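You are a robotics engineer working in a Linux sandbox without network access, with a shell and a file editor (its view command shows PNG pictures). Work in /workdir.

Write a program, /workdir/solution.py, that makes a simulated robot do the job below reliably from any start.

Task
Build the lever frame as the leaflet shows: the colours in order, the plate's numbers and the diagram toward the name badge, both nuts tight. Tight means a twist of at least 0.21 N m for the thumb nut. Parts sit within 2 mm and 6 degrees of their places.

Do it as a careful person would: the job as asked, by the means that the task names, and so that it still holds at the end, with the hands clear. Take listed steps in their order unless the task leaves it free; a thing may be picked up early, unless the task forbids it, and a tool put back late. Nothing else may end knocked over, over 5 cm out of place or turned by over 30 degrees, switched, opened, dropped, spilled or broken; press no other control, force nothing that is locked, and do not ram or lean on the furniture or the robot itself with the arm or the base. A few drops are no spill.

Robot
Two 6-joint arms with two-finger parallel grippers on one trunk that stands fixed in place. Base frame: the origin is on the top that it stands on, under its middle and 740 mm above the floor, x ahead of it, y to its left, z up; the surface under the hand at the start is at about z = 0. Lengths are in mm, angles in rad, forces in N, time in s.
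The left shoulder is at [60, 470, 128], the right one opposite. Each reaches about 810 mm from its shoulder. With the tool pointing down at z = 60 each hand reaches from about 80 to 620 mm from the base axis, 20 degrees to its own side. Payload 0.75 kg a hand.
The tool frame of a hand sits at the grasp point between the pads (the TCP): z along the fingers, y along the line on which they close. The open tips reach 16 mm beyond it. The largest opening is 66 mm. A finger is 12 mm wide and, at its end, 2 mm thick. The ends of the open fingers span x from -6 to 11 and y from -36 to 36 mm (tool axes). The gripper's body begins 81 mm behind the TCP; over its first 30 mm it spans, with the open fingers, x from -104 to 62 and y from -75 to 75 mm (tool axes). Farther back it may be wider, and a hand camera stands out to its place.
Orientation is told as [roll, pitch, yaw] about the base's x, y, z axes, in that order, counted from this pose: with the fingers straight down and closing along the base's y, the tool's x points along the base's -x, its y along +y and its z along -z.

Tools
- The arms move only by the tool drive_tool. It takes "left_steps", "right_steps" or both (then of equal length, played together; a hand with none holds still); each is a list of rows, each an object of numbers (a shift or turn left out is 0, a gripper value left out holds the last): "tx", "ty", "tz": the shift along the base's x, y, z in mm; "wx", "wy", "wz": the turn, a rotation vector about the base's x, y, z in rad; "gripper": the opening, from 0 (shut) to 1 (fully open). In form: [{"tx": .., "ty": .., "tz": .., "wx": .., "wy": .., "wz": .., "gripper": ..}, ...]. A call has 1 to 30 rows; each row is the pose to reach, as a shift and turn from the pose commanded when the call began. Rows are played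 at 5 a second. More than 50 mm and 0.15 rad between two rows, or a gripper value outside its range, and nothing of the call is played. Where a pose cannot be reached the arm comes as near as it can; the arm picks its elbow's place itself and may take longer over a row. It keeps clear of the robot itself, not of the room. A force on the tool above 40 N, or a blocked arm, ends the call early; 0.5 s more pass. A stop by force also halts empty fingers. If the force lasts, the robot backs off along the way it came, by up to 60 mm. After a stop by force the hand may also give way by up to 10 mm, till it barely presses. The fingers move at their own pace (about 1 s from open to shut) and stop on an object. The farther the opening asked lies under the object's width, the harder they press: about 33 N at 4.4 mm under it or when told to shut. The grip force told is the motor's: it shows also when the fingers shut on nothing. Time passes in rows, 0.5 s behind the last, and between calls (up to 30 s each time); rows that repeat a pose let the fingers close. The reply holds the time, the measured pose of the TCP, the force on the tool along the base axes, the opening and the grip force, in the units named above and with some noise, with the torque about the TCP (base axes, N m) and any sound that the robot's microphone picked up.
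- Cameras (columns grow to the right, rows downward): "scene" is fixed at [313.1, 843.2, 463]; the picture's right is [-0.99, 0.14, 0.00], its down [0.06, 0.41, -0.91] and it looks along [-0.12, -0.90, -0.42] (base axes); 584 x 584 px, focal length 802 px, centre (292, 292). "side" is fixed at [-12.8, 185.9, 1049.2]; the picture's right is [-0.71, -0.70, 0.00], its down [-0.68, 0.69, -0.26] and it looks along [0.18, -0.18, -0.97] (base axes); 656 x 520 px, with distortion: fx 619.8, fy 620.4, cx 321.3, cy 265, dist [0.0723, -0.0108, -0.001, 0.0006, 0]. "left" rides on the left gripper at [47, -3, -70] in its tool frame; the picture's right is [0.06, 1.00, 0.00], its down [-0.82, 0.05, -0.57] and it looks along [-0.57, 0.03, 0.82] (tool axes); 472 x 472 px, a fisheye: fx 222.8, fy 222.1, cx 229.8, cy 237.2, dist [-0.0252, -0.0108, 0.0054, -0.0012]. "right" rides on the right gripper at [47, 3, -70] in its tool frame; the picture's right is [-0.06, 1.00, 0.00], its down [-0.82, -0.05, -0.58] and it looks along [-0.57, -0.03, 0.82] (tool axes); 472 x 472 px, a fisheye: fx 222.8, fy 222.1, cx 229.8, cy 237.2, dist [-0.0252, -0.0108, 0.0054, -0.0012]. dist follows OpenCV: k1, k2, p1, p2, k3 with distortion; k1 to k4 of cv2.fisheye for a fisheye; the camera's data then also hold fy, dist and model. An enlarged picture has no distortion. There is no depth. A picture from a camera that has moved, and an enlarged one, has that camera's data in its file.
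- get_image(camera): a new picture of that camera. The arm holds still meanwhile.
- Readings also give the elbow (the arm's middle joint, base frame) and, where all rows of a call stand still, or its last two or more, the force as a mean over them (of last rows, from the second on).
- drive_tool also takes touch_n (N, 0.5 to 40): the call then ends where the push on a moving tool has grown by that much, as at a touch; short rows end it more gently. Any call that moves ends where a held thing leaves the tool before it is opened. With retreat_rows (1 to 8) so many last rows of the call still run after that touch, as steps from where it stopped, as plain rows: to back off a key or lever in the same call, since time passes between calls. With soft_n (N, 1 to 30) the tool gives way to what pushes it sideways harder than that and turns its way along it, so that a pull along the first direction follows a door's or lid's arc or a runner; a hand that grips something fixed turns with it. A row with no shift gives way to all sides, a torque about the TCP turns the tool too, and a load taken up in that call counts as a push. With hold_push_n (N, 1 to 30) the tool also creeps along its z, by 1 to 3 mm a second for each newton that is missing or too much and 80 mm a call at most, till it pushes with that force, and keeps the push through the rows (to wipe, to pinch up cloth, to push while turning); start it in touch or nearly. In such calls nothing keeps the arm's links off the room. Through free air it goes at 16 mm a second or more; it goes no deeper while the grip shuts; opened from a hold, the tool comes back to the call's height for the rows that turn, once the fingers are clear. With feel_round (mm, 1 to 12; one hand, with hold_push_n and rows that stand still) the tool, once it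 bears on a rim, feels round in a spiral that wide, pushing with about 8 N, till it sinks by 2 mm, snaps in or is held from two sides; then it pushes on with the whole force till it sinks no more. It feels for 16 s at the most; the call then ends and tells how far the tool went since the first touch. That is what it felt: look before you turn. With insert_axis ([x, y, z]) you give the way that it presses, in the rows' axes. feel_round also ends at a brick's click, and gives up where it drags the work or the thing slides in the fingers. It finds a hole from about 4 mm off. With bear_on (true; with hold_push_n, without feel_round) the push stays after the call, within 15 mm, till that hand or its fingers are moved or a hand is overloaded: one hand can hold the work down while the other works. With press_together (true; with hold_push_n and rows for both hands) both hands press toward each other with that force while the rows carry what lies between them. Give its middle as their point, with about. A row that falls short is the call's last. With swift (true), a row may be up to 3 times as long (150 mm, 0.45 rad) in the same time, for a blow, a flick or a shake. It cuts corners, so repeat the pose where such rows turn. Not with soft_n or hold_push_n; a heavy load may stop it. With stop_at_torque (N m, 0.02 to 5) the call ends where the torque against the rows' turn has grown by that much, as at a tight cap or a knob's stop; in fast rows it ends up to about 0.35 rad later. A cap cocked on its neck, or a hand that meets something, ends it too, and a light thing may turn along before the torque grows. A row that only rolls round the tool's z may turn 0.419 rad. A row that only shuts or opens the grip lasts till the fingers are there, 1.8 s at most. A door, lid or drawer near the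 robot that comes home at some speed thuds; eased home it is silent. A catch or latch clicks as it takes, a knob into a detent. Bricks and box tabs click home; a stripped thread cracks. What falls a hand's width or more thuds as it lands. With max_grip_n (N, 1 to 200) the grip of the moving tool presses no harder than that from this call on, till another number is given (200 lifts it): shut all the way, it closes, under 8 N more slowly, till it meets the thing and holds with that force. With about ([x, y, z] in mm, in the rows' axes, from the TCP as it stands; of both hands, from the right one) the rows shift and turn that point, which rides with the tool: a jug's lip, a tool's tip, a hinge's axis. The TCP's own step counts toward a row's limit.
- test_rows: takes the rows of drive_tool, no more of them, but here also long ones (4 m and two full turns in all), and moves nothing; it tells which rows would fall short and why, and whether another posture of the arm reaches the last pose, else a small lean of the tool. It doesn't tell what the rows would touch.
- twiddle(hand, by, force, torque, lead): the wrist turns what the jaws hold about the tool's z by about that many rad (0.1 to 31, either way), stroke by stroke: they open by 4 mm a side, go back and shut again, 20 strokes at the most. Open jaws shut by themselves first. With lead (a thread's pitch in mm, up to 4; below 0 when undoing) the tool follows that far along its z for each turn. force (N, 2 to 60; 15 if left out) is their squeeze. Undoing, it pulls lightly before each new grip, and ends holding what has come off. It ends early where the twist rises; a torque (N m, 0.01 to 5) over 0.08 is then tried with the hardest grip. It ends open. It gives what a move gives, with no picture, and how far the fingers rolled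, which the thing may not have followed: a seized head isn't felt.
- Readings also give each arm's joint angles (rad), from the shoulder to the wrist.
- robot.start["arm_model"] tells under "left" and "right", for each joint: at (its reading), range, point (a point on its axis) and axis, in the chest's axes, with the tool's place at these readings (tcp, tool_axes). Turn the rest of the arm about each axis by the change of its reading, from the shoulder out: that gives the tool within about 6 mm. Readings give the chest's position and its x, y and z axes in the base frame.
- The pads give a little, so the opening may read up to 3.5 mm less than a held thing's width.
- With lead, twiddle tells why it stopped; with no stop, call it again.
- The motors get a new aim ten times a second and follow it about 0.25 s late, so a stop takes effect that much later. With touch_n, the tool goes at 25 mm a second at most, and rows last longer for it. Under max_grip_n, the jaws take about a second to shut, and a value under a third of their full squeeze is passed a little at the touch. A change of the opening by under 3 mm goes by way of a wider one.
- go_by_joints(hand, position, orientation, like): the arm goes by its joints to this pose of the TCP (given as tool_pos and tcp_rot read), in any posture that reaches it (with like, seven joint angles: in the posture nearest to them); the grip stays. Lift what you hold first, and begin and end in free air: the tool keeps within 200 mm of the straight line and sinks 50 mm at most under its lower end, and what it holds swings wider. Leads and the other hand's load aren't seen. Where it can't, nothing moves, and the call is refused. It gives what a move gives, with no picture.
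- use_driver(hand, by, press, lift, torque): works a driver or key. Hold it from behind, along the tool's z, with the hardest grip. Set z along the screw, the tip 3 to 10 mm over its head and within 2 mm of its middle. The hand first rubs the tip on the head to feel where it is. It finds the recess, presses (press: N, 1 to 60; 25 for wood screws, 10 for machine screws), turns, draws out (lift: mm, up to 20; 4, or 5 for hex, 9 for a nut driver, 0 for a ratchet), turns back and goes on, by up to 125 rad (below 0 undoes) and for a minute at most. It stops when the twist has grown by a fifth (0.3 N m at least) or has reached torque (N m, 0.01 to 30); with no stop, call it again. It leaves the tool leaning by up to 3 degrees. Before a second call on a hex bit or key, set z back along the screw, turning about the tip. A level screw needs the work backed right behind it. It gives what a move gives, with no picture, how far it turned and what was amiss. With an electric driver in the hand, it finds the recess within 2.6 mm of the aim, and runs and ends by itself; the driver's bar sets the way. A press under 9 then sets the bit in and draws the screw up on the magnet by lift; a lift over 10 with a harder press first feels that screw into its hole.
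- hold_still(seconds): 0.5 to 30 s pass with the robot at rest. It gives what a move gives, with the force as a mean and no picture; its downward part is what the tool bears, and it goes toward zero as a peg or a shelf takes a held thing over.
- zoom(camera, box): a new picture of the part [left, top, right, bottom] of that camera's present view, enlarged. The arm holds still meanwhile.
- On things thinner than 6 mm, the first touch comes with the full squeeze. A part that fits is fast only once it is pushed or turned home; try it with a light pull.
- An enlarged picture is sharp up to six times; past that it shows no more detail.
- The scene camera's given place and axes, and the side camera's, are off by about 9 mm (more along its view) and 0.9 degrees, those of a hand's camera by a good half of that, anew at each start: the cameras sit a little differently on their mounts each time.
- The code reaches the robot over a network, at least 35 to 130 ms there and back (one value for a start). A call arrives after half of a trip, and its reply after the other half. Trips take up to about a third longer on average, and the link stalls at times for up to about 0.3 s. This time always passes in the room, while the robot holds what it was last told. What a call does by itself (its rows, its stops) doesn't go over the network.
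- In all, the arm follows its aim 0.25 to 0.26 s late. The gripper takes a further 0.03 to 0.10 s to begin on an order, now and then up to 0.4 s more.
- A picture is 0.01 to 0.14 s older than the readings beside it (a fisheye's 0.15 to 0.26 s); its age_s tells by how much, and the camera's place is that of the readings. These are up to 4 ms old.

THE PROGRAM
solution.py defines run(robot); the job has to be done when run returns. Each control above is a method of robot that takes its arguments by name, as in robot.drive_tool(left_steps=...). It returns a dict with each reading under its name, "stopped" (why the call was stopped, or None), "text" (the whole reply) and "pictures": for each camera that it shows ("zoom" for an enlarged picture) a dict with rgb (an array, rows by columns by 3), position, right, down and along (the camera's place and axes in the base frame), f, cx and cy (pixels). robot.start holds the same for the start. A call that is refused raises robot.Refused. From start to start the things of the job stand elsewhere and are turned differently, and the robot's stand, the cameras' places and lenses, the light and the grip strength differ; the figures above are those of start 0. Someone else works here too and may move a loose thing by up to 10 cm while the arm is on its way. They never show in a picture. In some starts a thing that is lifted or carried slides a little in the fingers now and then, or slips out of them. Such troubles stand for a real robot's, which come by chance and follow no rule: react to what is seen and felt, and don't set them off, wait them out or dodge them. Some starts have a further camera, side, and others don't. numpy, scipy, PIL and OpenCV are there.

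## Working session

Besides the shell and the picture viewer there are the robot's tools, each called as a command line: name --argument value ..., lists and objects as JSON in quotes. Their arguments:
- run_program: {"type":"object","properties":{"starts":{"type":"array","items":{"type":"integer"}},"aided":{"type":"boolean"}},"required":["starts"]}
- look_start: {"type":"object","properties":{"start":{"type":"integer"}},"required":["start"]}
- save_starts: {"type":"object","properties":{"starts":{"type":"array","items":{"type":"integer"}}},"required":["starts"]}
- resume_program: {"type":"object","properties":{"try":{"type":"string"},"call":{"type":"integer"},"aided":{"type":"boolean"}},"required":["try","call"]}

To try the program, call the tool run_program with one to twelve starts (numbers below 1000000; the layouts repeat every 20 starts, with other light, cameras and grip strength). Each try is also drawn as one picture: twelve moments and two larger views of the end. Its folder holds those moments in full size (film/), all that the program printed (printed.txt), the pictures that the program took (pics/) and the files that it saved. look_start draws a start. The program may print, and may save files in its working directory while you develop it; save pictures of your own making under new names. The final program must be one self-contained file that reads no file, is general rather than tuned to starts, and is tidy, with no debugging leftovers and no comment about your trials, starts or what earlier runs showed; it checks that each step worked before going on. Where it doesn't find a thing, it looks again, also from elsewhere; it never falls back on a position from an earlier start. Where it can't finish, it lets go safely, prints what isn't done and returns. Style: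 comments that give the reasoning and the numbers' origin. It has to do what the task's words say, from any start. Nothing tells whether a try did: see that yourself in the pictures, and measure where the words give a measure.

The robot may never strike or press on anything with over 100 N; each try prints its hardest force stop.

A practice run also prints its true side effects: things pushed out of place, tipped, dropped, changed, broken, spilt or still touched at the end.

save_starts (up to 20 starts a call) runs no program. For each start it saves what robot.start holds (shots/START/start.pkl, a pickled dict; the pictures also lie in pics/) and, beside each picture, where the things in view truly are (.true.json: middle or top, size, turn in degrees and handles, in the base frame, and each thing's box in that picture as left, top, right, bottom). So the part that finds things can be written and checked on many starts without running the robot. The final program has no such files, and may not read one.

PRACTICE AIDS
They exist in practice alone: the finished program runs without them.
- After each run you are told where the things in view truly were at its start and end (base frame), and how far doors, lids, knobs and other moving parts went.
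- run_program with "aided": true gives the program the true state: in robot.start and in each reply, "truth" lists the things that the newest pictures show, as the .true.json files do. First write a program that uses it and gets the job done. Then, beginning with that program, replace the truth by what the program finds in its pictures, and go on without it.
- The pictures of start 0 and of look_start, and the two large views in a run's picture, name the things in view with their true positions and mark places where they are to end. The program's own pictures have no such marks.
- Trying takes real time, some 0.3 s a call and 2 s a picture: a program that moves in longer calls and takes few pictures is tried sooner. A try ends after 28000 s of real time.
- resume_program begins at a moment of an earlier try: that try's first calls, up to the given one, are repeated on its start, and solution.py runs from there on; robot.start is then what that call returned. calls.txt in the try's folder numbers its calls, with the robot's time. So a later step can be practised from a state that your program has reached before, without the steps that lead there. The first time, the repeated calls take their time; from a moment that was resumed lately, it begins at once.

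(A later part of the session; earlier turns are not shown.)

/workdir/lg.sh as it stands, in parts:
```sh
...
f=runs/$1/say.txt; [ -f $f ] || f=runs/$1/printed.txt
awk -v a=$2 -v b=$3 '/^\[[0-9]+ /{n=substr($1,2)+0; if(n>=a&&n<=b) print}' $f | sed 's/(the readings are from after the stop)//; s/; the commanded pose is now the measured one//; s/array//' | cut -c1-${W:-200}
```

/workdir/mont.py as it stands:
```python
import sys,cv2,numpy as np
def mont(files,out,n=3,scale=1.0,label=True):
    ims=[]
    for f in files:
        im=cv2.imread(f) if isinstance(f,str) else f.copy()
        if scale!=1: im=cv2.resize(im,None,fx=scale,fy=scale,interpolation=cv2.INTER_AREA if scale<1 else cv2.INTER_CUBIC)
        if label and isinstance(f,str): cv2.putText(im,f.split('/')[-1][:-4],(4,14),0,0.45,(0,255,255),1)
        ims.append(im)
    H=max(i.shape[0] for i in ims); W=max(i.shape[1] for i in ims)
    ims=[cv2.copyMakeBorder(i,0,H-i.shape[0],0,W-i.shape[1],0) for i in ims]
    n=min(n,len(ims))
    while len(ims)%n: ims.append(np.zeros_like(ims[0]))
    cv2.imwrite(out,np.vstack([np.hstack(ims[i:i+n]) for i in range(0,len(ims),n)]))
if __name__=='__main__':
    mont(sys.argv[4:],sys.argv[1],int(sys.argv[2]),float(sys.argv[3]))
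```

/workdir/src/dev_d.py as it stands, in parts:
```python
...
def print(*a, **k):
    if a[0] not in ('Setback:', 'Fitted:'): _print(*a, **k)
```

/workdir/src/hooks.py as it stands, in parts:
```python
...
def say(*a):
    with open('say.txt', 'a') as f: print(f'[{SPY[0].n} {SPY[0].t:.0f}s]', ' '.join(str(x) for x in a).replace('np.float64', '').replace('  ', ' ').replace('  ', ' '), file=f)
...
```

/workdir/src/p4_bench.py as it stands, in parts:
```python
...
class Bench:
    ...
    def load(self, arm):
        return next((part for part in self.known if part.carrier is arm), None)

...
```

```bash
cd /workdir; cat > ov.sh <<'E'
#!/bin/bash
# ov.sh RUN [from to]: drops and troubles
awk -v a=${2:-0} -v b=${3:-99999} '/^\[[0-9]+ /{n=substr($1,2)+0; if(n>=a&&n<=b) print}' runs/$1/say.txt | grep "DROP\|TROUBLE\|FAKE\|FOUND" | sed "s/(the readings are from after the stop)//; s/; the commanded pose is now the measured one//; s/array//; s/, 'base', .*//; s/\.0//g; s/\.,/,/g; s/'//g; s/the force on the tool passed its limit at//" | cut -c1-${W:-175}
E
chmod +x ov.sh; ./ov.sh 034_start26 53 690; echo; ./ov.sh 034_start34 238 1100; echo; ./ov.sh 034_start30 53 500; echo; ./ov.sh 034_start31 290 500; echo; ./ov.sh 034_start32 160 1100
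```

```text
[86 111s] DROP red lever [167. 386. 94. 1. 4. -88.]
[87 112s] TROUBLE fake slip (thought, ([157, 311, 104, -0, -0, -89.]), true, [([222, 376, 99], -88, 0), ([101, 366, 22], -76, 90)]
[294 455s] TROUBLE not found: red lever (thought, ([157, 311, 104, -0, -0, -89.]), true, [([101, 366, 22], -76, 90)]
[501 806s] TROUBLE not found: red lever (thought, ([157, 311, 104, -0, -0, -89.]), true, [([101, 366, 22], -76, 90)]
[684 1108s] TROUBLE not found: red lever (thought, ([157, 311, 104, -0, -0, -89.]), true, [([101, 366, 22], -76, 90)]

[268 374s] DROP white lever [210. 44. 121. 2. -5. -82.]
[269 375s] TROUBLE fake slip (thought, ([205, -32, 85, -0, -3, -83.]), true, [([230, 273, 99], -81, 0), ([95, 62, 22], -81, 90)]
[295 414s] FOUND white lever [158.3 70.1 22.1 73.4 -62.9 -62.9]
[333 475s] FOUND white lever [149.7 98.7 23.1 91.3 -0.7 0.1]
[364 532s] FOUND white lever [148.4 95.8 24.7 92.3 -0.1 0.8]
[394 584s] FOUND white lever [148.2 97.9 22.5 91.4 -0.1 0.8]
[426 640s] FOUND white lever [148.9 97.7 24.5 92. -0.3 0.4]
[456 694s] FOUND white lever [149.5 96.9 24.7 91.9 -0.4 0.2]
[487 749s] FOUND white lever [148.8 97.3 24.3 92.2 -0.4 0.4]
[516 803s] FOUND white lever [149.4 96.6 25.3 91.9 -0.1 0.3]
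[547 858s] FOUND white lever [149.1 97. 24.7 91.9 -0.2 0.4]
[559 880s] TROUBLE the left hands load has turned or slipped (thought, ([149, 96, 56, 92, -0, 1.]), true, [([146, 38, 40], 0, 90), ([146, 21, 22], 1, 90)]
[582 918s] FOUND white lever [149.3 80.2 24.5 92.1 -0. 0.8]
[623 980s] FOUND white lever [149.6 97. 23.6 90.4 -0.2 0.3]
[655 1036s] FOUND white lever [149.4 97.7 25.5 92.2 -0.1 0.5]
[688 1092s] FOUND white lever [149.6 97.8 22.3 90.6 -0.5 0.1]
[720 1145s] FOUND white lever [149.6 98. 25.5 92.3 -0.5 -0.1]
[753 1201s] FOUND white lever [150. 96.7 25. 92.4 -0.2 0.3]
[782 1254s] FOUND white lever [148.4 96.6 23.1 90.7 -0.1 0.5]
[814 1311s] FOUND white lever [150.2 97.4 23.1 90.4 -0.2 0.5]
[844 1364s] FOUND white lever [147.5 97.3 21.3 89.8 -0.3 0.3]
[856 1385s] TROUBLE the left hand gets no good hold of the white lever (thought, ([148, 96, 55, 90, 0, 0.]), true, [([144, 37, 40], 0, 90), ([145, 38, 54], 0, 90), ([145, 37, 
[921 1480s] TROUBLE the right arm: stopped in row 8 (right hand): the held thing left the tool (thought, ([166, 8, 26, -0, -0, -90.]), true, [([196, -176, 55], -90, 1), ([195,
[946 1519s] FOUND pillar [ 191.3 -124.3 0.9 0.  0. -139.5]
[964 1542s] DROP pillar [ 195. -116. 32. 2. 0. -136.]
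[965 1543s] TROUBLE fake slip (thought, ([ 193, -122, 32, 0, 0, -139.]), true, [([188, -124, 34], -65, 0), ([195, -226, 23], -90, 0), ([184, -94, 9], 9, 89), ([185, -95, 8], 1
[990 1572s] FOUND pillar [184.6 -77.4 9.7 59.9 74.6 -64.2]

[180 242s] FAKE knock yellow lever
[194 260s] FOUND yellow lever [255.2 130.1 19.3 0. 0. -92.2]
[299 407s] DROP plate [208. 68. 174. 2. 5. -98.]
[300 408s] TROUBLE fake slip (thought, ([202, 60, 166, 1, 1, -92.]), true, [([287, -279, 53], -90, 0), ([200, 73, 14], -94, 22)]
[321 442s] FOUND plate [195.2 72.6 12.4 19.5 -19.5 -93.3]
[330 449s] TROUBLE the plate lies where no hand can get at it (thought, ([195, 73, 12, 19, -20, -93.]), true, [([200, 73, 14], -94, 22)]
[349 476s] FOUND plate [195.3 72.3 12.6 19.4 -19.5 -93.3]
[358 483s] TROUBLE the plate lies where no hand can get at it (thought, ([195, 72, 13, 19, -20, -93.]), true, [([200, 73, 14], -94, 22)]
[377 510s] FOUND plate [195.3 72.5 12.5 19.6 -19.8 -93.3]
[386 518s] TROUBLE the plate lies where no hand can get at it (thought, ([195, 72, 13, 20, -20, -93.]), true, [([200, 73, 14], -94, 22)]
[405 543s] FOUND plate [195.2 72.7 12.5 19.7 -19.8 -93.2]
[414 550s] TROUBLE the plate lies where no hand can get at it (thought, ([195, 73, 12, 20, -20, -93.]), true, [([200, 73, 14], -94, 22)]
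[433 574s] FOUND plate [195.3 72.6 12.5 19. -19. -93.4]
[442 582s] TROUBLE the plate lies where no hand can get at it (thought, ([195, 73, 13, 19, -19, -93.]), true, [([200, 73, 14], -94, 22)]
[461 609s] FOUND plate [195.3 72.6 12.1 19.1 -19.1 -93.3]
[470 616s] TROUBLE the plate lies where no hand can get at it (thought, ([195, 73, 12, 19, -19, -93.]), true, [([200, 73, 14], -94, 22)]
[489 646s] FOUND plate [195.2 72.7 12.3 19.7 -19.8 -93.3]
[498 653s] TROUBLE the plate lies where no hand can get at it (thought, ([195, 73, 12, 20, -20, -93.]), true, [([200, 73, 14], -94, 22)]

[302 414s] DROP pillar [270. -87. 87. 2. -1. -51.]
[303 415s] TROUBLE fake slip (thought, ([286, -64, 105, 0, 0, -29.]), true, [([279, 167, 35], 132, 0), ([209, -216, 55], -88, 0), ([245, -122, 8], -91, 90)]
[326 446s] FOUND pillar [ 261.6 -123.3 10.7 123.6 -10.1 -123.8]
[346 470s] TROUBLE the right arm: stopped in row 2 (right hand):  40 N  (thought, ([ 261, -124, 9, 124, -10, -123.]), true, [([279, 167, 35], 132, 0), ([245, -122, 8], -91, 90
[370 500s] TROUBLE the right arm: stopped in row 2 (right hand):  45 N  (thought, ([ 261, -124, 9, 124, -10, -123.]), true, [([279, 168, 35], 132, 0), ([245, -122, 8], -91, 90
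[393 530s] TROUBLE the right arm: stopped in row 2 (right hand):  40 N  (thought, ([ 261, -124, 9, 124, -10, -123.]), true, [([279, 168, 35], 132, 0), ([245, -122, 8], -91, 90
[417 561s] TROUBLE the right arm: stopped in row 2 (right hand):  43 N  (thought, ([ 261, -124, 9, 124, -10, -123.]), true, [([280, 168, 35], 132, 0), ([245, -122, 8], -91, 90
[442 592s] TROUBLE the right arm: stopped in row 2 (right hand):  45 N  (thought, ([ 261, -124, 9, 124, -10, -123.]), true, [([280, 168, 35], 132, 0), ([245, -122, 8], -91, 90
[467 623s] TROUBLE the right arm: stopped in row 2 (right hand):  40 N  (thought, ([ 261, -124, 9, 124, -10, -123.]), true, [([280, 168, 35], 132, 0), ([245, -122, 8], -91, 90
[495 658s] TROUBLE the right arm: stopped in row 2 (right hand):  47 N  (thought, ([ 261, -124, 9, 124, -10, -123.]), true, [([280, 169, 35], 132, 0), ([245, -122, 8], -91, 90

[277 405s] FAKE knock blue lever
[291 424s] FOUND blue lever [277.4 68.1 19. 0. 0. -75.8]
[395 576s] DROP plate [231. 42. 163. -0. 1. -79.]
[396 577s] TROUBLE fake slip (thought, ([232, 48, 164, 1, 0, -76.]), true, [([282, -285, 52], -93, 0), ([222, 15, 13], -75, 23)]
[418 612s] FOUND plate [229.1 14.7 11. 20.6 -16.6 -74. ]
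[458 673s] FOUND plate [229.2 14.6 11.4 20.3 -16.3 -74.1]
[467 689s] DROP diagram [ 104. -255. 28. 2. -1. 175.]
[468 690s] TROUBLE fake slip (thought, ([229, 15, 11, 20, -16, -74.]), true, [([222, 15, 13], -75, 23)]
[487 721s] FOUND diagram [ 111.3 -249.1 2.9 -3.5 -0.4 179.3]
[531 786s] FOUND plate [229.2 14.6 11.1 20.6 -16.4 -74. ]
[562 838s] FOUND plate [229.2 14.5 11.1 19.8 -15.7 -74.2]
[574 861s] TROUBLE the plate is 50 mm wide, but the fingers closed to 0 mm (thought, ([229, 15, 11, 20, -16, -74.]), true, [([222, 19, 13], -76, 24)]
[598 902s] FOUND plate [228.4 18.6 10.7 20.9 -16.5 -74.9]
[623 932s] TROUBLE the right arm: stopped in row 4 (right hand):  40 N  (thought, ([228, 19, 11, 21, -16, -75.]), true, [([221, 19, 13], -76, 24)]
[677 1012s] FOUND plate [228.5 18.4 10.9 20.9 -16.3 -74.9]
[706 1061s] FOUND plate [228.5 18.7 10.6 21. -16.6 -74.9]
[735 1109s] FOUND plate [228.4 18.6 10.9 21.5 -16.9 -74.9]
[765 1157s] FOUND plate [228.4 18.5 10.8 21.1 -16.6 -75. ]
[796 1206s] FOUND plate [228.5 18.5 10.8 21.4 -16.8 -74.9]
[825 1251s] FOUND plate [228.6 18.5 11. 21.4 -16.8 -74.8]
[854 1300s] FOUND plate [228.5 18.5 10.9 21.5 -16.9 -74.9]
[883 1347s] FOUND plate [228.4 18.4 10.4 21.3 -16.7 -74.9]
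[898 1371s] TROUBLE the right hand gets no good hold of the plate (thought, ([228, 18, 10, 21, -17, -75.]), true, [([221, 19, 13], -76, 24)]
[922 1406s] FOUND plate [228.3 18.6 10.6 21.2 -16.8 -75. ]
[946 1433s] TROUBLE the right arm: stopped in row 4 (right hand):  40 N  (thought, ([228, 19, 11, 21, -17, -75.]), true, [([221, 19, 13], -76, 24)]
[998 1511s] FOUND plate [228.4 18.5 11. 21.8 -17.1 -74.8]
[1027 1561s] FOUND plate [228.4 18.7 10.8 21.4 -17. -74.8]
```

```bash
cd /workdir && python3 - <<'E'
from dev import *
import re
for d in sorted(glob.glob('runs/0[23]*')):
    if not os.path.exists(d+'/log.pkl'): continue
    try: L=pickle.load(open(d+'/log.pkl','rb'))
    except Exception as e: continue
    R=L['replies']; last={}
    for i,(n,name,k,o) in enumerate(R):
        if name!='drive_tool': continue
        if o['stopped'] and 'left the tool' in o['stopped']:
            s='left' if '(left' in o['stopped'] else 'right'
            g=next((j for j in range(i,0,-1) if 'max_grip_n' in R[j][2] and R[j][3][s+'_grasp_force']>10),None)
            if g is None: continue
            p0=np.array(R[g][3][s+'_tool_pos']); p1=np.array(R[i-1][3][s+'_tool_pos']); p=np.array(o[s+'_tool_pos'])
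            print(d[5:],n,'gap',round(R[g][3][s+'_finger_gap']),'dt',round(o['time']-R[g][3]['time'],1),'calls',i-g,re.findall(r'row \d+',o['stopped']),'from',p0.round(),'prev',p1.round(),'stop',p.round())
E
```

```text
024_start18 290 gap 28 dt 3.7 calls 3 ['row 1'] from [ 209. -322.   26.] prev [ 209. -322.   58.] stop [ 210. -320.   58.]
028_start31 105 gap 5 dt 7.7 calls 3 ['row 10'] from [325. 277. 100.] prev [325. 277. 132.] stop [201. 121. 164.]
029_start32 322 gap 49 dt 3.2 calls 2 ['row 8'] from [280. -16. 139.] prev [280. -16. 140.] stop [264. -10. 229.]
029_start34 64 gap 5 dt 6.4 calls 3 ['row 9'] from [311. 345. 100.] prev [312. 345. 132.] stop [293. 291. 247.]
029_start36 337 gap 29 dt 4.6 calls 3 ['row 1'] from [169.  16.  17.] prev [170.  16.  50.] stop [170.  16.  54.]
029_start39 63 gap 5 dt 6.3 calls 3 ['row 10'] from [314. 339. 107.] prev [314. 337. 139.] stop [291. 254. 251.]Traceback (most recent call last):
  File "<stdin>", line 14, in <module>
KeyError: 'left_tool_pos'
```

```bash
cd /workdir && wc -l src/*.py && cat build.py && cat src/p1_geom.py
```

```text
     2 src/dev_a.py
     2 src/dev_b.py
    16 src/dev_c.py
    29 src/dev_close.py
    58 src/dev_d.py
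    37 src/dev_lever.py
    14 src/dev_settle.py
    11 src/dev_small.py
    18 src/dev_survey.py
   113 src/hooks.py
   394 src/p1_geom.py
   323 src/p2_vision.py
   309 src/p3_arm.py
   154 src/p4_bench.py
   419 src/p5_watch.py
   298 src/p6_handle.py
   301 src/p7_steps.py
  2498 total
"""python3 build.py            -> final solution.py
   python3 build.py X [ckpt]   -> dev build with hooks + src/dev_X.py (ckpt: a pickle to embed as CKPT)"""
import sys,glob,base64,zlib
parts=[open(f).read() for f in sorted(glob.glob('/workdir/src/p[0-9]*.py'))]
if len(sys.argv)>1:
    parts.append(open('/workdir/src/hooks.py').read())
    if len(sys.argv)>2: parts.append('CKPT=%r\n'%base64.b64encode(zlib.compress(open(sys.argv[2],'rb').read())))
    parts.append(open(f'/workdir/src/dev_{sys.argv[1]}.py').read())
src='\n'.join(parts); compile(src,'solution.py','exec'); open('/workdir/solution.py','w').write(src); print(len(src.splitlines()),'lines')
import collections
import contextlib
import functools
import itertools

import cv2
import numpy as np
from scipy.linalg import eigvalsh
from scipy.optimize import least_squares
from scipy.sparse.csgraph import dijkstra
from scipy.spatial.transform import Rotation

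# ----------------------------------------------------------------------------------------------
# Poses (4 x 4 matrices, mm)
# ----------------------------------------------------------------------------------------------


def unit(v):
    return v / np.linalg.norm(v, axis=-1, keepdims=True)


def pose(shift=(0, 0, 0), turn=(0, 0, 0)):
    """A turn (rotation vector) followed by a shift."""
    m = np.eye(4)
    m[:3, :3] = cv2.Rodrigues(np.array(turn, float))[0]
    m[:3, 3] = shift
    return m


def standing(x, y, z, yaw=0.0):
    return pose((x, y, z), (0, 0, yaw))


def inverse(m):
    out = np.eye(4)
    out[:3, :3] = m[:3, :3].T
    out[:3, 3] = -m[:3, :3].T @ m[:3, 3]
    return out


def apply(m, points):
    return np.asarray(points, float) @ m[:3, :3].T + m[:3, 3]


def turn_of(m):
    r = m[:3, :3]
    axis = np.array([r[2, 1] - r[1, 2], r[0, 2] - r[2, 0], r[1, 0] - r[0, 1]]) / 2
    sine, cosine = np.linalg.norm(axis), (np.trace(r) - 1) / 2
    if cosine < -0.99:
        return cv2.Rodrigues(np.ascontiguousarray(r))[0].ravel()
    return axis * np.arctan2(sine, cosine) / sine if sine > 1e-12 else axis


def difference(a, b):
    """The shift and the turn, in outer axes, that lead from pose b to pose a."""
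    return np.r_[a[:3, 3] - b[:3, 3], turn_of(a @ inverse(b))]


def moved(m, step):
    """The inverse of difference: pose m shifted, and turned about its own origin."""
    out = pose(turn=step[3:]) @ m
    out[:3, 3] = m[:3, 3] + step[:3]
    return out


def raised(m, height):
    return pose((0, 0, height)) @ m


def yaw_of(m):
    return np.arctan2(m[1, 0], m[0, 0])


def tilt_of(m):
    return np.arccos(np.clip(m[2, 2], -1, 1))


def wrap(angle, period=2 * np.pi):
    return (angle + period / 2) % period - period / 2


def from_axes(x, y, z, origin):
    u, _, v = np.linalg.svd(np.array([x, y, z], float).T)
    m = pose(origin)
    m[:3, :3] = u @ v
    return m


# ----------------------------------------------------------------------------------------------
# Shapes: the edges that a camera sees of a thing, and the solids that hide what lies behind it
# ----------------------------------------------------------------------------------------------

class Shape:
    def __init__(self, spacing):
        self.spacing = spacing                 # mm between two samples on an edge
        self.points = np.zeros((0, 3))
        self.tangents = np.zeros((0, 3))
        self.tubes = []                        # round bodies, whose outline depends on the view
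        self.solids = np.zeros((0, 6, 4))      # six planes each; inside, n . p + d < 0
        self.hull = np.zeros((0, 3))           # points on the solids' edges, to measure clearance

    def middle(self):
        return self.hull.mean(0)

    def reach(self):
        """How far it reaches from each of the three axes through its middle."""
        out = np.abs(self.hull - self.middle).max(0)
        return np.sqrt(out @ out - out ** 2)

    def core(self):
        """Spots that show its colour. They lie inside it, so as to stay on it if its pose is off."""
        return (self.hull + self.middle) / 2

    def add(self, points, tangents):
        self.points = np.vstack([self.points, points])
        self.tangents = np.vstack([self.tangents, tangents])

    def edge(self, a, b, sparse=1):
        a, b = np.array(a, float), np.array(b, float)
        length = np.linalg.norm(b - a)
        n = max(1, round(length / self.spacing / sparse))
        end = min(0.2, 1.0 / length)           # corners are blurred, so samples keep off them
        t = end + (1 - 2 * end) * (np.arange(n) + 0.5) / n
        self.add(a + t[:, None] * (b - a), np.tile((b - a) / length, (n, 1)))

    def rectangle(self, x, y, z, sparse=1):
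        for i in (0, 1):
            self.edge((x[0], y[i], z), (x[1], y[i], z), sparse)
            self.edge((x[i], y[0], z), (x[i], y[1], z), sparse)

    def front(self, x, y, z):
        """An upright rectangle that faces along y."""
        self.posts(x, [y], z)
        for height in z:
            self.edge((x[0], y, height), (x[1], y, height))

    def posts(self, x, y, z):
        for a in x:
            for b in y:
                self.edge((a, b, z[0]), (a, b, z[1]))

    def solid(self, x, y, z, x_top=None, y_top=None):
        """A box, or a tapering one if its far end spans x_top and y_top."""
        planes = [(0, 0, -1, z[0]), (0, 0, 1, -z[1])]
        for axis, low, high in ((0, x, x_top or x), (1, y, y_top or y)):
            for i, sign in ((0, -1), (1, 1)):
                slope = (high[i] - low[i]) / (z[1] - z[0])
                plane = np.array([0, 0, -slope, slope * z[0] - low[i]])
                plane[axis] = 1
                planes.append(sign * plane / np.hypot(1, slope))
        self.solids = np.concatenate([self.solids, [planes]])
        ends = ((x, y, z[0]), (x_top or x, y_top or y, z[1]))
        ends = np.array([[(u[i], v[j], w) for i, j in ((0, 0), (0, 1), (1, 1), (1, 0))] for u, v, w in ends])
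        for a, b in zip(np.vstack([*ends, ends[0]]), np.vstack([*np.roll(ends, 1, 1), ends[1]])):
            self.hull = np.vstack([self.hull, np.linspace(a, b, 2 + int(np.linalg.norm(b - a) / 15))])
        self.hull = np.unique(self.hull.round(3), axis=0)

    def box(self, x, y, z, foot=True, sparse=1):
        self.rectangle(x, y, z[1], sparse)
        self.posts(x, y, z)
        if foot:
            self.rectangle(x, y, z[0], sparse)
        self.solid(x, y, z)

    def ring(self, x, y, z, radius):
        n = max(12, round(2 * np.pi * radius / self.spacing))
        a = np.arange(n) * 2 * np.pi / n
        out = np.c_[np.cos(a), np.sin(a), 0 * a]
        self.add([x, y, z] + radius * out, np.c_[-out[:, 1], out[:, 0], 0 * a])

    def round_solid(self, x, y, z, radius):
        """Squares with their corners on the circle stand in for a cylinder."""
        for a in np.arange(4) * np.pi / 8:
            square = Shape(1)
            side = (-0.707 * radius, 0.707 * radius)
            square.solid(side, side, z)
            self.solids = np.concatenate([self.solids, square.solids_at(standing(x, y, 0, a))])
            self.hull = np.vstack([self.hull, apply(standing(x, y, 0, a), square.hull)])

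    def tube(self, x, y, z, radius, radius_top=None):
        self.tubes.append((x, y, z, (radius, radius_top or radius)))

    def solids_at(self, place):
        return self.solids @ inverse(place)

    def samples(self, eye):
        """Points on the edges and the edges' directions, for an eye at this place."""
        points, tangents = [self.points], [self.tangents]
        for x, y, z, radii in self.tubes:
            # The outline lies where planes through the eye touch; seen end-on, a tube has none.
            taper = (radii[1] - radii[0]) / (z[1] - z[0])
            cosine = (radii[0] + taper * (eye[2] - z[0])) / max(np.hypot(eye[0] - x, eye[1] - y), 1e-6)
            aside = np.arccos(cosine) if abs(cosine) < 0.77 else np.nan
            n = max(2, round((z[1] - z[0]) / self.spacing))
            for a in np.arctan2(eye[1] - y, eye[0] - x) + np.array([-aside, aside]):
                low, high = np.c_[x + np.cos(a) * np.array(radii), y + np.sin(a) * np.array(radii), z]
                points.append(low + (np.arange(n)[:, None] + 0.5) / n * (high - low))
                tangents.append(np.tile(unit(high - low), (n, 1)))
        return np.vstack(points), np.vstack(tangents)


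def hidden(eye, points, solids):
    """Which points lie behind a solid. Solids shrink by 0.15 mm so as not to hide their own edges."""
    if not len(solids):
        return np.zeros(len(points), bool)
    start = (solids[..., :3] @ eye + solids[..., 3] + 0.15)[..., None]
    rate = solids[..., :3] @ (points - eye).T
    t = -start / np.where(np.abs(rate) < 1e-9, 1e-9, rate)
    enters = np.where(rate < 0, t, 0).max(1)
    leaves = np.where(rate >= 0, t, 1).min(1)
    return (enters < leaves).any(0)


def clearance(shape, place, other, other_place):
    """The gap between two shapes; below zero they cut into each other."""
    between = inverse(other_place) @ place
    gaps = []
    for points, body in ((apply(between, shape.hull), other), (apply(inverse(between), other.hull), shape)):
        # Only the points nearest to the box round the body can matter.
        out = np.maximum(body.hull.min(0) - points, points - body.hull.max(0)).max(1)
        near = points[out < 30]
        if not len(near):
            gaps.append(out.min())
        else:
            beyond = body.solids[..., :3] @ near.T + body.solids[..., 3:]
            gaps.append((np.linalg.norm(beyond.clip(0), axis=1) + beyond.max(1).clip(max=0)).min())
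    return min(gaps)


def span(half, middle=0.0):
    return (middle - half, middle + half)


# The kit, measured in enlarged pictures. Every part has its origin under its middle, x along the
# row of levers (from number 1 to number 6), y away from the name badge and z up.
SLAB_TOP, GRID_TOP, GROOVE_TOP, STUD_TOP = 18.0, 30.0, 32.0, 72.0
ROW_Y, GROOVE_Y, STUD_X = -18.0, 44.0, 122.0
SOCKET_X = [30.0 * (i - 2.5) for i in range(6)]
BLOCK_TOP, STEM_TOP, LEVER_TOP = 34.4, 92.5, 121.0
PILLAR_TOP, PLATE_TOP, NUT_TOP, DIAGRAM_TOP = 34.5, 5.0, 14.0, 108.0
BOARD_TOP, PLATE_REST = 6.0, 18.0
# Heights in the finished frame.
PLATE_Z = SLAB_TOP + PILLAR_TOP
NUT_Z = PLATE_Z + PLATE_TOP
HANDLE_TOP = SLAB_TOP + LEVER_TOP


def base_shape():
    s = Shape(5)
    # The slab's edges are rounded, which takes 0.5 mm off its outline.
    s.box(span(144.4), span(59.5), (0, SLAB_TOP - 0.4), foot=False, sparse=2)
    s.rectangle(span(144.9), span(60), 0.3, sparse=2)
    x, y, inner, z = span(94), span(28, ROW_Y), span(22.3, ROW_Y), (SLAB_TOP - 1, GRID_TOP)
    s.rectangle(x, y, GRID_TOP)
    s.rectangle(x, y, SLAB_TOP, sparse=2)
    s.solid(x, (y[0], inner[0]), z)
    s.solid(x, (inner[1], y[1]), z)
    bars = [x[0]]
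    for middle in SOCKET_X:
        s.rectangle(span(9.33, middle), inner, GRID_TOP)
        bars += span(9.33, middle)
    for bar in zip(bars[::2], bars[1::2] + [x[1]]):
        s.solid(bar, y, z)
    x, y, z = span(87.9), span(12, GROOVE_Y), (SLAB_TOP - 1, GROOVE_TOP)
    inner_x, inner_y = span(80.4), span(6.4, GROOVE_Y)
    s.rectangle(x, y, GROOVE_TOP, sparse=1.5)
    s.rectangle(inner_x, inner_y, GROOVE_TOP)
    s.solid(x, (y[0], inner_y[0]), z)
    s.solid(x, (inner_y[1], y[1]), z)
    s.solid((x[0], inner_x[0]), y, z)
    s.solid((inner_x[1], x[1]), y, z)
    for x in (-STUD_X, STUD_X):
        s.tube(x, ROW_Y, (SLAB_TOP + 6, STUD_TOP - 2), 3.95)
        s.ring(x, ROW_Y, STUD_TOP - 0.1, 2.96)
        s.round_solid(x, ROW_Y, (SLAB_TOP, STUD_TOP - 1.5), 3.95)
    return s


def lever_shape():
    """Block, stem and round handle; a brass tag on the front and the catch behind tell its way round."""
    s = Shape(2)
    s.box(span(8.9), span(21.85), (0.5, BLOCK_TOP))
    for x, low, high, z in ((2.98, (-8.3, 4.15), (-6.7, 2.3), (BLOCK_TOP, STEM_TOP)),
                            (2.04, (3.2, 5.1), (6.5, 8.4), (84, 111.6))):
        for side, i in itertools.product(span(x), (0, 1)):
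            s.edge((side, low[i], z[0]), (side, high[i], z[1]), sparse=1.7)
        s.rectangle(span(x), high, z[1])
        s.solid(span(x), low, z, y_top=high)
    s.front(span(2.9), -7.8, (70.1, 84.6))
    s.tube(0, -2.07, (95, 116), 2.63, 3.5)
    s.ring(0, -2.07, LEVER_TOP - 0.2, 2.1)
    s.solid(span(2.3), span(2.3, -2.07), (STEM_TOP, LEVER_TOP - 0.2))
    s.core = np.array([(x, y, z) for x in (-5, 0, 5) for y in np.linspace(-17, 17, 6) for z in (17, 29)]
                      + [(0, -2, z) for z in range(40, 86, 5)])         # the handle is of bare steel
    return s


def pillar_shape():
    s = Shape(1.5)
    s.ring(0, 0, PILLAR_TOP - 0.3, 8.9)
    s.ring(0, 0, PILLAR_TOP - 0.3, 4.65)
    s.ring(0, 0, 0.3, 8.95)
    s.tube(0, 0, (2, PILLAR_TOP - 2), 8.95)
    s.round_solid(0, 0, (0.3, PILLAR_TOP - 0.3), 8.9)
    return s


def plate_shape():
    s = Shape(4)
    s.box(span(135.85), span(24.8), (0, PLATE_TOP), sparse=2)
    for x in SOCKET_X:
        s.rectangle(span(5.15, x), span(11.95), PLATE_TOP)
    for x in (-STUD_X, STUD_X):
        s.ring(x, 0, PLATE_TOP, 4.75)
    s.rectangle(span(95), (-24, -14), PLATE_TOP + 0.5, sparse=2)        # the strip of numbers
    s.core = np.array([(x, y, 2.5) for x in (-105, -60, -30, 0, 30, 60, 105) for y in (-7, 2, 11, 19)])
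    return s


def nut_shape():
    """Twelve flats, 29 mm across, two of them facing along y; under them is a narrow collar."""
    s = Shape(2)
    for a in (np.arange(12) + 0.5) * np.pi / 6:
        for z in (4.5, NUT_TOP - 0.3):
            s.edge(*[(15 * np.cos(b), 15 * np.sin(b), z) for b in (a, a + np.pi / 6)])
    for z, radius in ((NUT_TOP - 0.3, 4.35), (0.3, 4.35), (0.3, 7.9)):
        s.ring(0, 0, z, radius)
    for z, radius in (((4.5, NUT_TOP - 0.3), 14.6), ((0.3, 4.5), 7.9)):
        s.tube(0, 0, z, radius)
        s.round_solid(0, 0, z, radius)
    return s


def diagram_shape():
    """A thin panel on a thicker foot, with a light card on its face."""
    s = Shape(5)
    s.box(span(79.2), span(2.45), (16, DIAGRAM_TOP), foot=False)
    s.box(span(79.9), span(5.9), (0, 16), sparse=2)
    s.front(span(75), -2.5, (18.6, 104))
    return s


def leaflet_shape():
    """In the robot's axes: it leans back behind the work, and is only ever in the way."""
    s = Shape(5)
    s.solid((390, 600), (-180, 280), (0, 266), x_top=(582, 600))
    return s


def trunk_shape():
    """The robot's column and its arms' feet. It keeps its hands off them, but not what they hold."""
    s = Shape(5)
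    s.solid(span(50), span(50), (0, 400))
    for y in (-470, 470):
        s.solid(span(95, 60), span(95, y), (0, 72))
        s.solid(span(50, 60), span(50, y), (72, 180))
    return s


def fingers_shape(gap):
    """In tool axes. The tips are 10 mm wide, lie 3.7 mm toward the camera and meet first."""
    s = Shape(1.2)
    for sign in (-1, 1):
        def y(out):
            return sign * (gap / 2 + out)
        s.edge((8.8, y(0), 16), (-1.4, y(0), 16))
        s.edge((8.8, y(1.2), 16), (15.5, y(11.5), -14), sparse=1.3)
        s.edge((-1.4, y(0), 16), (-15.7, y(3.9), -24), sparse=1.8)
        # The solids are a little larger than the fingers, whose blurred rim misleads as well.
        s.solid((-22, 21), sorted((y(4), y(22))), (-34, 17), (-2, 9.4), sorted((y(-0.6), y(1.8))))
        s.solid((-32, 27), sorted((y(4), y(34))), (-90, -30))
    s.solid((-42, 28), span(80), (-120, -80))
    return s


@functools.cache
def hand_shape(gap):
    """The whole hand, as the fixed cameras show it: fingers, rail, fisheye and a second camera."""
    s = fingers_shape(gap)
    s.solid((30, 66), span(14), (-92, -62))
    s.solid((-108, -30), span(27), (-140, -93))
    s.solid(span(35), span(35), (-200, -120))
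    return s


BASE, LEVER, PILLAR = base_shape(), lever_shape(), pillar_shape()
PLATE, NUT, DIAGRAM = plate_shape(), nut_shape(), diagram_shape()
LEAFLET, TRUNK = leaflet_shape(), trunk_shape()
ROUND_SHAPES = (PILLAR, NUT)
NOTHING = np.zeros((0, 6, 4))
```

```bash
cd /workdir && cat src/p3_arm.py
```

```text
# ----------------------------------------------------------------------------------------------
# An arm: its readings are some degrees off and its joints stick, and this layer hides both
# ----------------------------------------------------------------------------------------------

JOINTS = [0, 1, 3, 4, 5, 6]     # the readings list seven joints, but the third never moves
WIDEST = 66.0                   # the gripper's largest opening
TIPS = 16.0                     # how far the fingertips reach beyond the TCP
PAD_X = 3.7                     # the middle of the fingertips, in tool axes
STRAIGHT = 0.2                  # the elbow's angle at the longest reach
FOLDED = 2.45                   # with the elbow bent further, the hand may meet its own upper arm
POINTING_DOWN = np.diag([-1.0, 1.0, -1.0, 1.0])
# In tool axes: the description's figures, with the decimals that the cameras' data give.
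CAMERA_PLACES = {"left": (47.25, -2.85, -70), "right": (47.25, 2.85, -70)}
# A joint stays this far (rad) behind its aim, whichever way it goes: measured by going to and fro.
# The shoulder's lag, and its droop under the arm's weight, grow with the reach; these are for 400 mm.
FRICTION_LAG = np.array([2.5, 11.5, 5.5, 1.5, 2.0, 1.0]) / 1000
DROOP = np.array([0, -35, 0, 0, 0, 0]) / 1000
# Roughly the mm that the fingertips go for one rad of each joint.
LEVERAGE = np.array([500, 500, 350, 190, 190, 50])


class Trouble(Exception):
    """A step did not work; the message says what was seen or felt."""


class Lost(Trouble):
    """A thing was not found, though the hands looked all over the table."""


def hand_at(x, y, z, yaw=0.0):
    """Fingers down; at yaw 0 they close along y and the camera is on the robot's side."""
    return standing(x, y, z, yaw) @ POINTING_DOWN


def roll_of(tool):
    """How far the hand is turned about the vertical, whatever its lean."""
    m = tool @ POINTING_DOWN
    return np.arctan2(m[1, 0] - m[0, 1], m[0, 0] + m[1, 1])


def line(a, b, pace, turn=0.11):
    """Hand poses from a (left out) to b, pace mm and turn rad apart at the most.

    The wrist's roll has an end, so the hand never turns through the yaw of 180 degrees."""
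    rolls = roll_of(a), roll_of(b)
    a, b = (moved(m, (0, 0, 0, 0, 0, -roll)) for m, roll in zip((a, b), rolls))
    step, roll = difference(b, a), rolls[1] - rolls[0]
    angle = np.hypot(roll, np.linalg.norm(step[3:]))
    count = int(np.ceil(max(np.linalg.norm(step[:3]) / pace, angle / turn, 1)))
    return [moved(moved(a, step * t), (0, 0, 0, 0, 0, rolls[0] + roll * t))
            for t in np.arange(1, count + 1) / count]


def camera_of(picture):
    return from_axes(picture["right"], picture["down"], picture["along"], picture["position"])


class Arm:
    """All poses that go in and out are true ones, as far as offsets and mount are known."""

    def __init__(self, robot, side):
        self.robot, self.side = robot, side
        model, chest = robot.start["arm_model"][side], np.array(robot.start["chest position"])
        self.home = np.array(model["at"])[JOINTS]
        self.points = np.array(model["point"])[JOINTS] + chest
        self.axes = unit(np.array(model["axis"])[JOINTS])
        self.limits = np.array(model["range"])[JOINTS]
        self.home_tool = from_axes(*model["tool_axes"], model["tcp"] + chest)
        self.offsets = np.zeros(6)      # true joint angles less read ones
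        self.joints = self.home         # as read
        self.bias = np.zeros(3)
        reply = robot.hold_still(seconds=0.5)
        self.note(reply)
        self.lens = robot.get_image(camera=side)["pictures"][side]
        self.mount = self.told_mount = inverse(self.read) @ camera_of(self.lens)    # in tool axes
        # The hand's position is read with a steady error of a mm or so, but the camera's is not.
        self.bias = self.read[:3, :3] @ (CAMERA_PLACES[side] - self.told_mount[:3, 3])
        self.told_mount[:3, 3] = CAMERA_PLACES[side]
        self.note(reply)
        # The pose last commanded: the hand starts out told to point straight down, and sags from it.
        self.aim = hand_at(*self.read[:3, 3])
        if np.linalg.norm(difference(self.aim, self.read)) > 0.05:
            self.aim = self.read
        self.heading = np.zeros(6)      # the way each joint went last
        self.sag, self.drag = np.zeros(6), np.zeros(6)      # what is learned beyond droop and lag
        self.sag = self.solve(self.aim, self.joints) - self.joints - self.lead(self.joints)
        self.usual_sag = self.sag
        self.goal = self.joints         # where the last move was to end

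    def forward(self, joints):
        """The tool's pose at these joint angles, and how it changes with each of them."""
        m, axes, points = np.eye(4), [], []
        for axis, point, angle in zip(self.axes, self.points, joints - self.home):
            axes.append(m[:3, :3] @ axis)
            points.append(apply(m, point))
            m = m @ pose(point, axis * angle) @ pose(-point)
        m = m @ self.home_tool
        return m, np.vstack([np.cross(axes, m[:3, 3] - points).T, np.transpose(axes)])

    def solve(self, target, joints):
        for _ in range(40):
            m, rates = self.forward(joints)
            step = np.linalg.lstsq(rates, difference(target, m), rcond=None)[0]
            size = np.abs(step).max()
            joints = joints + step * min(1, 0.3 / max(size, 1e-9))
            if size < 1e-4:
                return joints
        raise Trouble(f"the {self.side} arm cannot reach {np.round(target[:3, 3])}")

    def posture(self, target, margin):
        """The joint angles for this pose in the usual posture, if they keep margin from their ends.

        A straight elbow or wrist cannot move the hand every way, so that counts as an end."""
        joints = self.home
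        try:
            for step in line(self.home_tool, target, 400, 0.8):
                joints = self.solve(step, joints)
        except Trouble:
            return None
        joints = joints - self.offsets
        spare = np.r_[joints - self.limits[:, 0], self.limits[:, 1] - joints,
                      (joints[2] - STRAIGHT) / 3.5, (joints[4] - 0.15) / 3]
        return joints if spare.min() > margin and abs(joints[3]) < 1.7 - margin else None

    def reaches(self, target):
        """Whether the hand gets there, with room for small corrections. Near a roll of half a turn,
        one of those would send it round the other way."""
        joints = self.posture(target, 0.1)
        if joints is None or abs(roll_of(target)) > 2.8:
            return False
        if joints[2] < FOLDED:
            return True
        aim = self.forward(joints + self.lead(joints))[0]
        rows = [self.row(raised(aim, z)) for z in (100, -10)]          # 10 mm lower, to be sure
        return "short" not in self.robot.test_rows(**{self.side + "_steps": rows})["text"]

    def row(self, aim):
        return dict(zip(("tx", "ty", "tz", "wx", "wy", "wz"), difference(aim, self.aim).tolist()))

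    def follow(self, read, joints):
        """The pose is told more finely than the joint angles, so it corrects them where it can."""
        self.read, self.joints = read, joints
        with contextlib.suppress(Trouble):
            self.joints = self.solve(read, joints)

    def note(self, reply):
        roll, pitch, yaw = reply[self.side + "_tcp_rot"]
        read = (standing(*(reply[self.side + "_tool_pos"] - self.bias), yaw)
                @ pose(turn=(0, pitch, 0)) @ pose(turn=(roll, 0, 0)) @ POINTING_DOWN)
        self.follow(read, np.array(reply[self.side + "_joint angles"])[JOINTS])
        self.gap = reply[self.side + "_finger_gap"]
        self.torque = reply[self.side + "_ft_torque"][2]       # about the vertical

    @property
    def pose(self):
        return self.forward(self.joints + self.offsets)[0]

    def lead(self, joints):
        """How far each joint's aim must lie from these angles for it to come to rest on them."""
        reach = np.linalg.norm((apply(self.forward(joints)[0], (0, 0, -110)) - self.points[1])[:2]) / 400
        lag = FRICTION_LAG * [1, reach, 1, 1, 1, 1] + self.drag
        return self.sag + DROOP * reach + lag * self.heading

    def play(self, aims, grip=None, squeeze=200):
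        """Sets the fingers' opening, then sends the aims; a step too long for one row takes several."""
        path = [self.aim]
        for aim in aims:
            path += line(path[-1], aim, 48, 0.14)
        path = path[grip is None:]              # a first row that stands still waits for the fingers
        while path:
            some, path, options = path[:30], path[30:], {}
            rows = [self.row(aim) for aim in some]
            if grip is not None:
                rows[0]["gripper"], options["max_grip_n"] = min(grip / WIDEST, 1.0), squeeze
            reply = self.robot.drive_tool(**{self.side + "_steps": rows}, **options)
            gap = self.gap if grip is None else 0
            self.note(reply)
            self.aim, grip = some[-1], None
            behind = difference(self.aim, self.read)
            if reply["stopped"] or np.linalg.norm(behind[:3]) > 45 or np.linalg.norm(behind[3:]) > 0.25:
                self.lose_aim()
                raise Trouble(f"the {self.side} arm: {reply['stopped'] or 'it fell short'}")
            if self.gap < gap - 3:
                raise Trouble(f"the {self.side} hand's load has turned or slipped")

    def lose_aim(self):
        """After the robot has moved by itself its aim is not known; it lies near the reading."""
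        self.aim, self.goal = self.read, self.joints
        self.heading = np.zeros(6)
        self.sag = self.usual_sag = self.sag - self.lead(self.joints)

    def move(self, *targets, pace=35, grip=None, touching=False, rest=1):
        """Straight lines through the targets, at pace mm a row.

        Each joint's aim leads by its friction lag. What lag is left at the end is learned, unless
        the hand is touching something: then it is the push (about 1 N a mm)."""
        joints, aims = (self.goal if touching else self.joints), []
        here = self.forward(joints + self.offsets)[0]
        for target in targets:
            steps = line(here, target, pace)
            for step in steps:
                before = joints
                joints = self.solve(step, joints + self.offsets) - self.offsets
                going = np.abs(joints - before) * LEVERAGE * len(steps) > 0.25
                self.heading = np.where(going, np.sign(joints - before), self.heading)
                aims.append(self.forward(joints + self.lead(joints))[0])
            if pace > 15 and target is not targets[-1]:
                aims.append(aims[-1])           # at speed the arm would cut the corner
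            here = target
        self.goal = joints
        self.play(aims + aims[-1:] * rest, grip)
        if touching:
            return
        missed = self.goal - self.joints        # part of it is chance, so only part is made up for
        if pace > 10:
            self.sag, self.drag = self.sag + 0.5 * missed, 0.5 * self.drag
        else:
            self.sag = self.sag + 0.4 * missed
            self.drag = np.clip(self.drag + 0.4 * missed * self.heading, -FRICTION_LAG, FRICTION_LAG)
        # No joint sags by 1 degree more than usual: that much is an error in the aim as noted here.
        excess = self.sag - np.clip(self.sag, self.usual_sag - 0.017, self.usual_sag + 0.017)
        if excess.any():
            self.sag = self.sag - excess
            self.aim = self.forward(self.solve(self.aim, self.joints) - excess)[0]

    def settle(self, target, within=0.7, point=(0, 0, TIPS), height=1.5, turn=0.015, tries=8):
        """Corrects till this point of the tool is where target puts it: sideways, and in height."""
        for _ in range(tries):
            tool, rates = self.forward(self.joints + self.offsets)
            off = apply(target, point) - apply(tool, point)
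            if np.abs(difference(target, tool)[3:]).max() > turn:
                self.move(target, pace=10)
            elif np.linalg.norm(off[:2]) > within or abs(off[2]) > height:
                # The wrist joints only move in jumps, so the big joints take up the rest; and the
                # shoulder, which jumps too, is left alone if the others keep the height well enough.
                rates = rates[:3, :3] + np.cross(rates[3:, :3].T, tool[:3, :3] @ point).T
                change = np.zeros(6)
                change[[0, 2]] = np.linalg.lstsq(rates[:2, [0, 2]], off[:2], rcond=None)[0]
                if abs(off[2] - rates[2] @ change[:3]) > 0.8 * height:
                    change[:3] = np.linalg.solve(rates, off)
                self.move(self.forward(self.joints + self.offsets + change)[0], pace=10)
            else:
                return

    def twist(self, target, grip=None, squeeze=200):
        """Turns the hand on the spot, with no lead for friction: gripping again and again shakes
        the joints loose, and they would creep by all of the lead."""
        self.heading, aims = np.zeros(6), []
        for step in line(self.forward(self.goal + self.offsets)[0], target, 5, 0.135):
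            self.goal = self.solve(step, self.goal + self.offsets) - self.offsets
            aims.append(self.forward(self.goal + self.lead(self.goal))[0])
        self.play(aims, grip, squeeze)

    def grip(self, opening):
        """Opens or shuts the fingers where they are."""
        self.play([self.aim], opening)

    def look(self, points=None):
        """A view from the hand's camera: the whole picture, or enlarged to hold these points."""
        if points is None:
            picture = self.robot.get_image(camera=self.side)["pictures"][self.side]
        else:
            pixels = lens_pixels(self.lens, apply(inverse(self.pose @ self.mount), points))
            size = self.lens["rgb"].shape[0]
            low = np.clip(pixels.min(0) - 4, 0, size - 40)
            high = np.clip(pixels.max(0) + 4, low + 40, size)
            box = [int(edge) for edge in (*low, *high)]
            picture = self.robot.zoom(camera=self.side, box=box)["pictures"]["zoom"]
        # The arm may creep after a move; the camera's data say where it has got to.
        self.follow(camera_of(picture) @ inverse(self.told_mount), self.joints)
        tool = self.pose
        return View(picture, tool @ self.mount, fingers_shape(self.gap).solids_at(tool))


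def corners(place, x, y, z):
    return apply(place, [(a, b, c) for a in x for b in y for c in z])


def calibrate(arms, fingers, sightings):
    """Finds each arm's joint offsets and camera mount, and the base's pose, from what they saw.

    fingers: for each arm, its fingers' fit in camera axes. sightings: (arm, its joints, the base's
    fit in camera axes). Returns the base's pose and each sighting's misfit, in sigmas."""
    # What to expect of the offsets (rad) and of the mount (mm, rad), from the robot's description.
    spread = np.tile([0.03, 0.01, 0.01, 0.05, 0.05, 0.05, 5, 5, 7, 0.007, 0.007, 0.007], len(arms))
    arm, joints, seen = sightings[0]
    first = arm.forward(joints + arm.offsets)[0] @ arm.mount @ seen.pose

    def take(x):
        for arm, own in zip(arms, (x[3:] * spread).reshape(-1, 12)):
            arm.offsets, arm.mount = own[:6], moved(arm.told_mount, own[6:])
        return standing(first[0, 3] + x[0], first[1, 3] + x[1], 0, yaw_of(first) + x[2] / 100)

    def misfit(seen, expected):
        # Beyond the picture's own error, the arm bends and the model errs by 0.3 mm and 0.1 degree.
        doubt = np.linalg.inv(seen.information + 1e-3 * np.eye(6)) + np.diag([0.3] * 3 + [0.0017] * 3) ** 2
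        error = difference(inverse(seen.pose) @ expected, np.eye(4))
        return np.linalg.solve(np.linalg.cholesky(doubt), error)

    def misfits(x):
        base = take(x)
        of_base = [misfit(seen, inverse(arm.forward(joints + arm.offsets)[0] @ arm.mount) @ base)
                   for arm, joints, seen in sightings]
        of_fingers = [misfit(seen, inverse(arm.mount)) for arm, seen in zip(arms, fingers)]
        return np.concatenate(of_base + of_fingers + [x[3:]])

    best = least_squares(misfits, np.zeros(3 + len(spread)), x_scale="jac", ftol=1e-4)
    return take(best.x), np.linalg.norm(best.fun[:6 * len(sightings)].reshape(-1, 6), axis=1)
```

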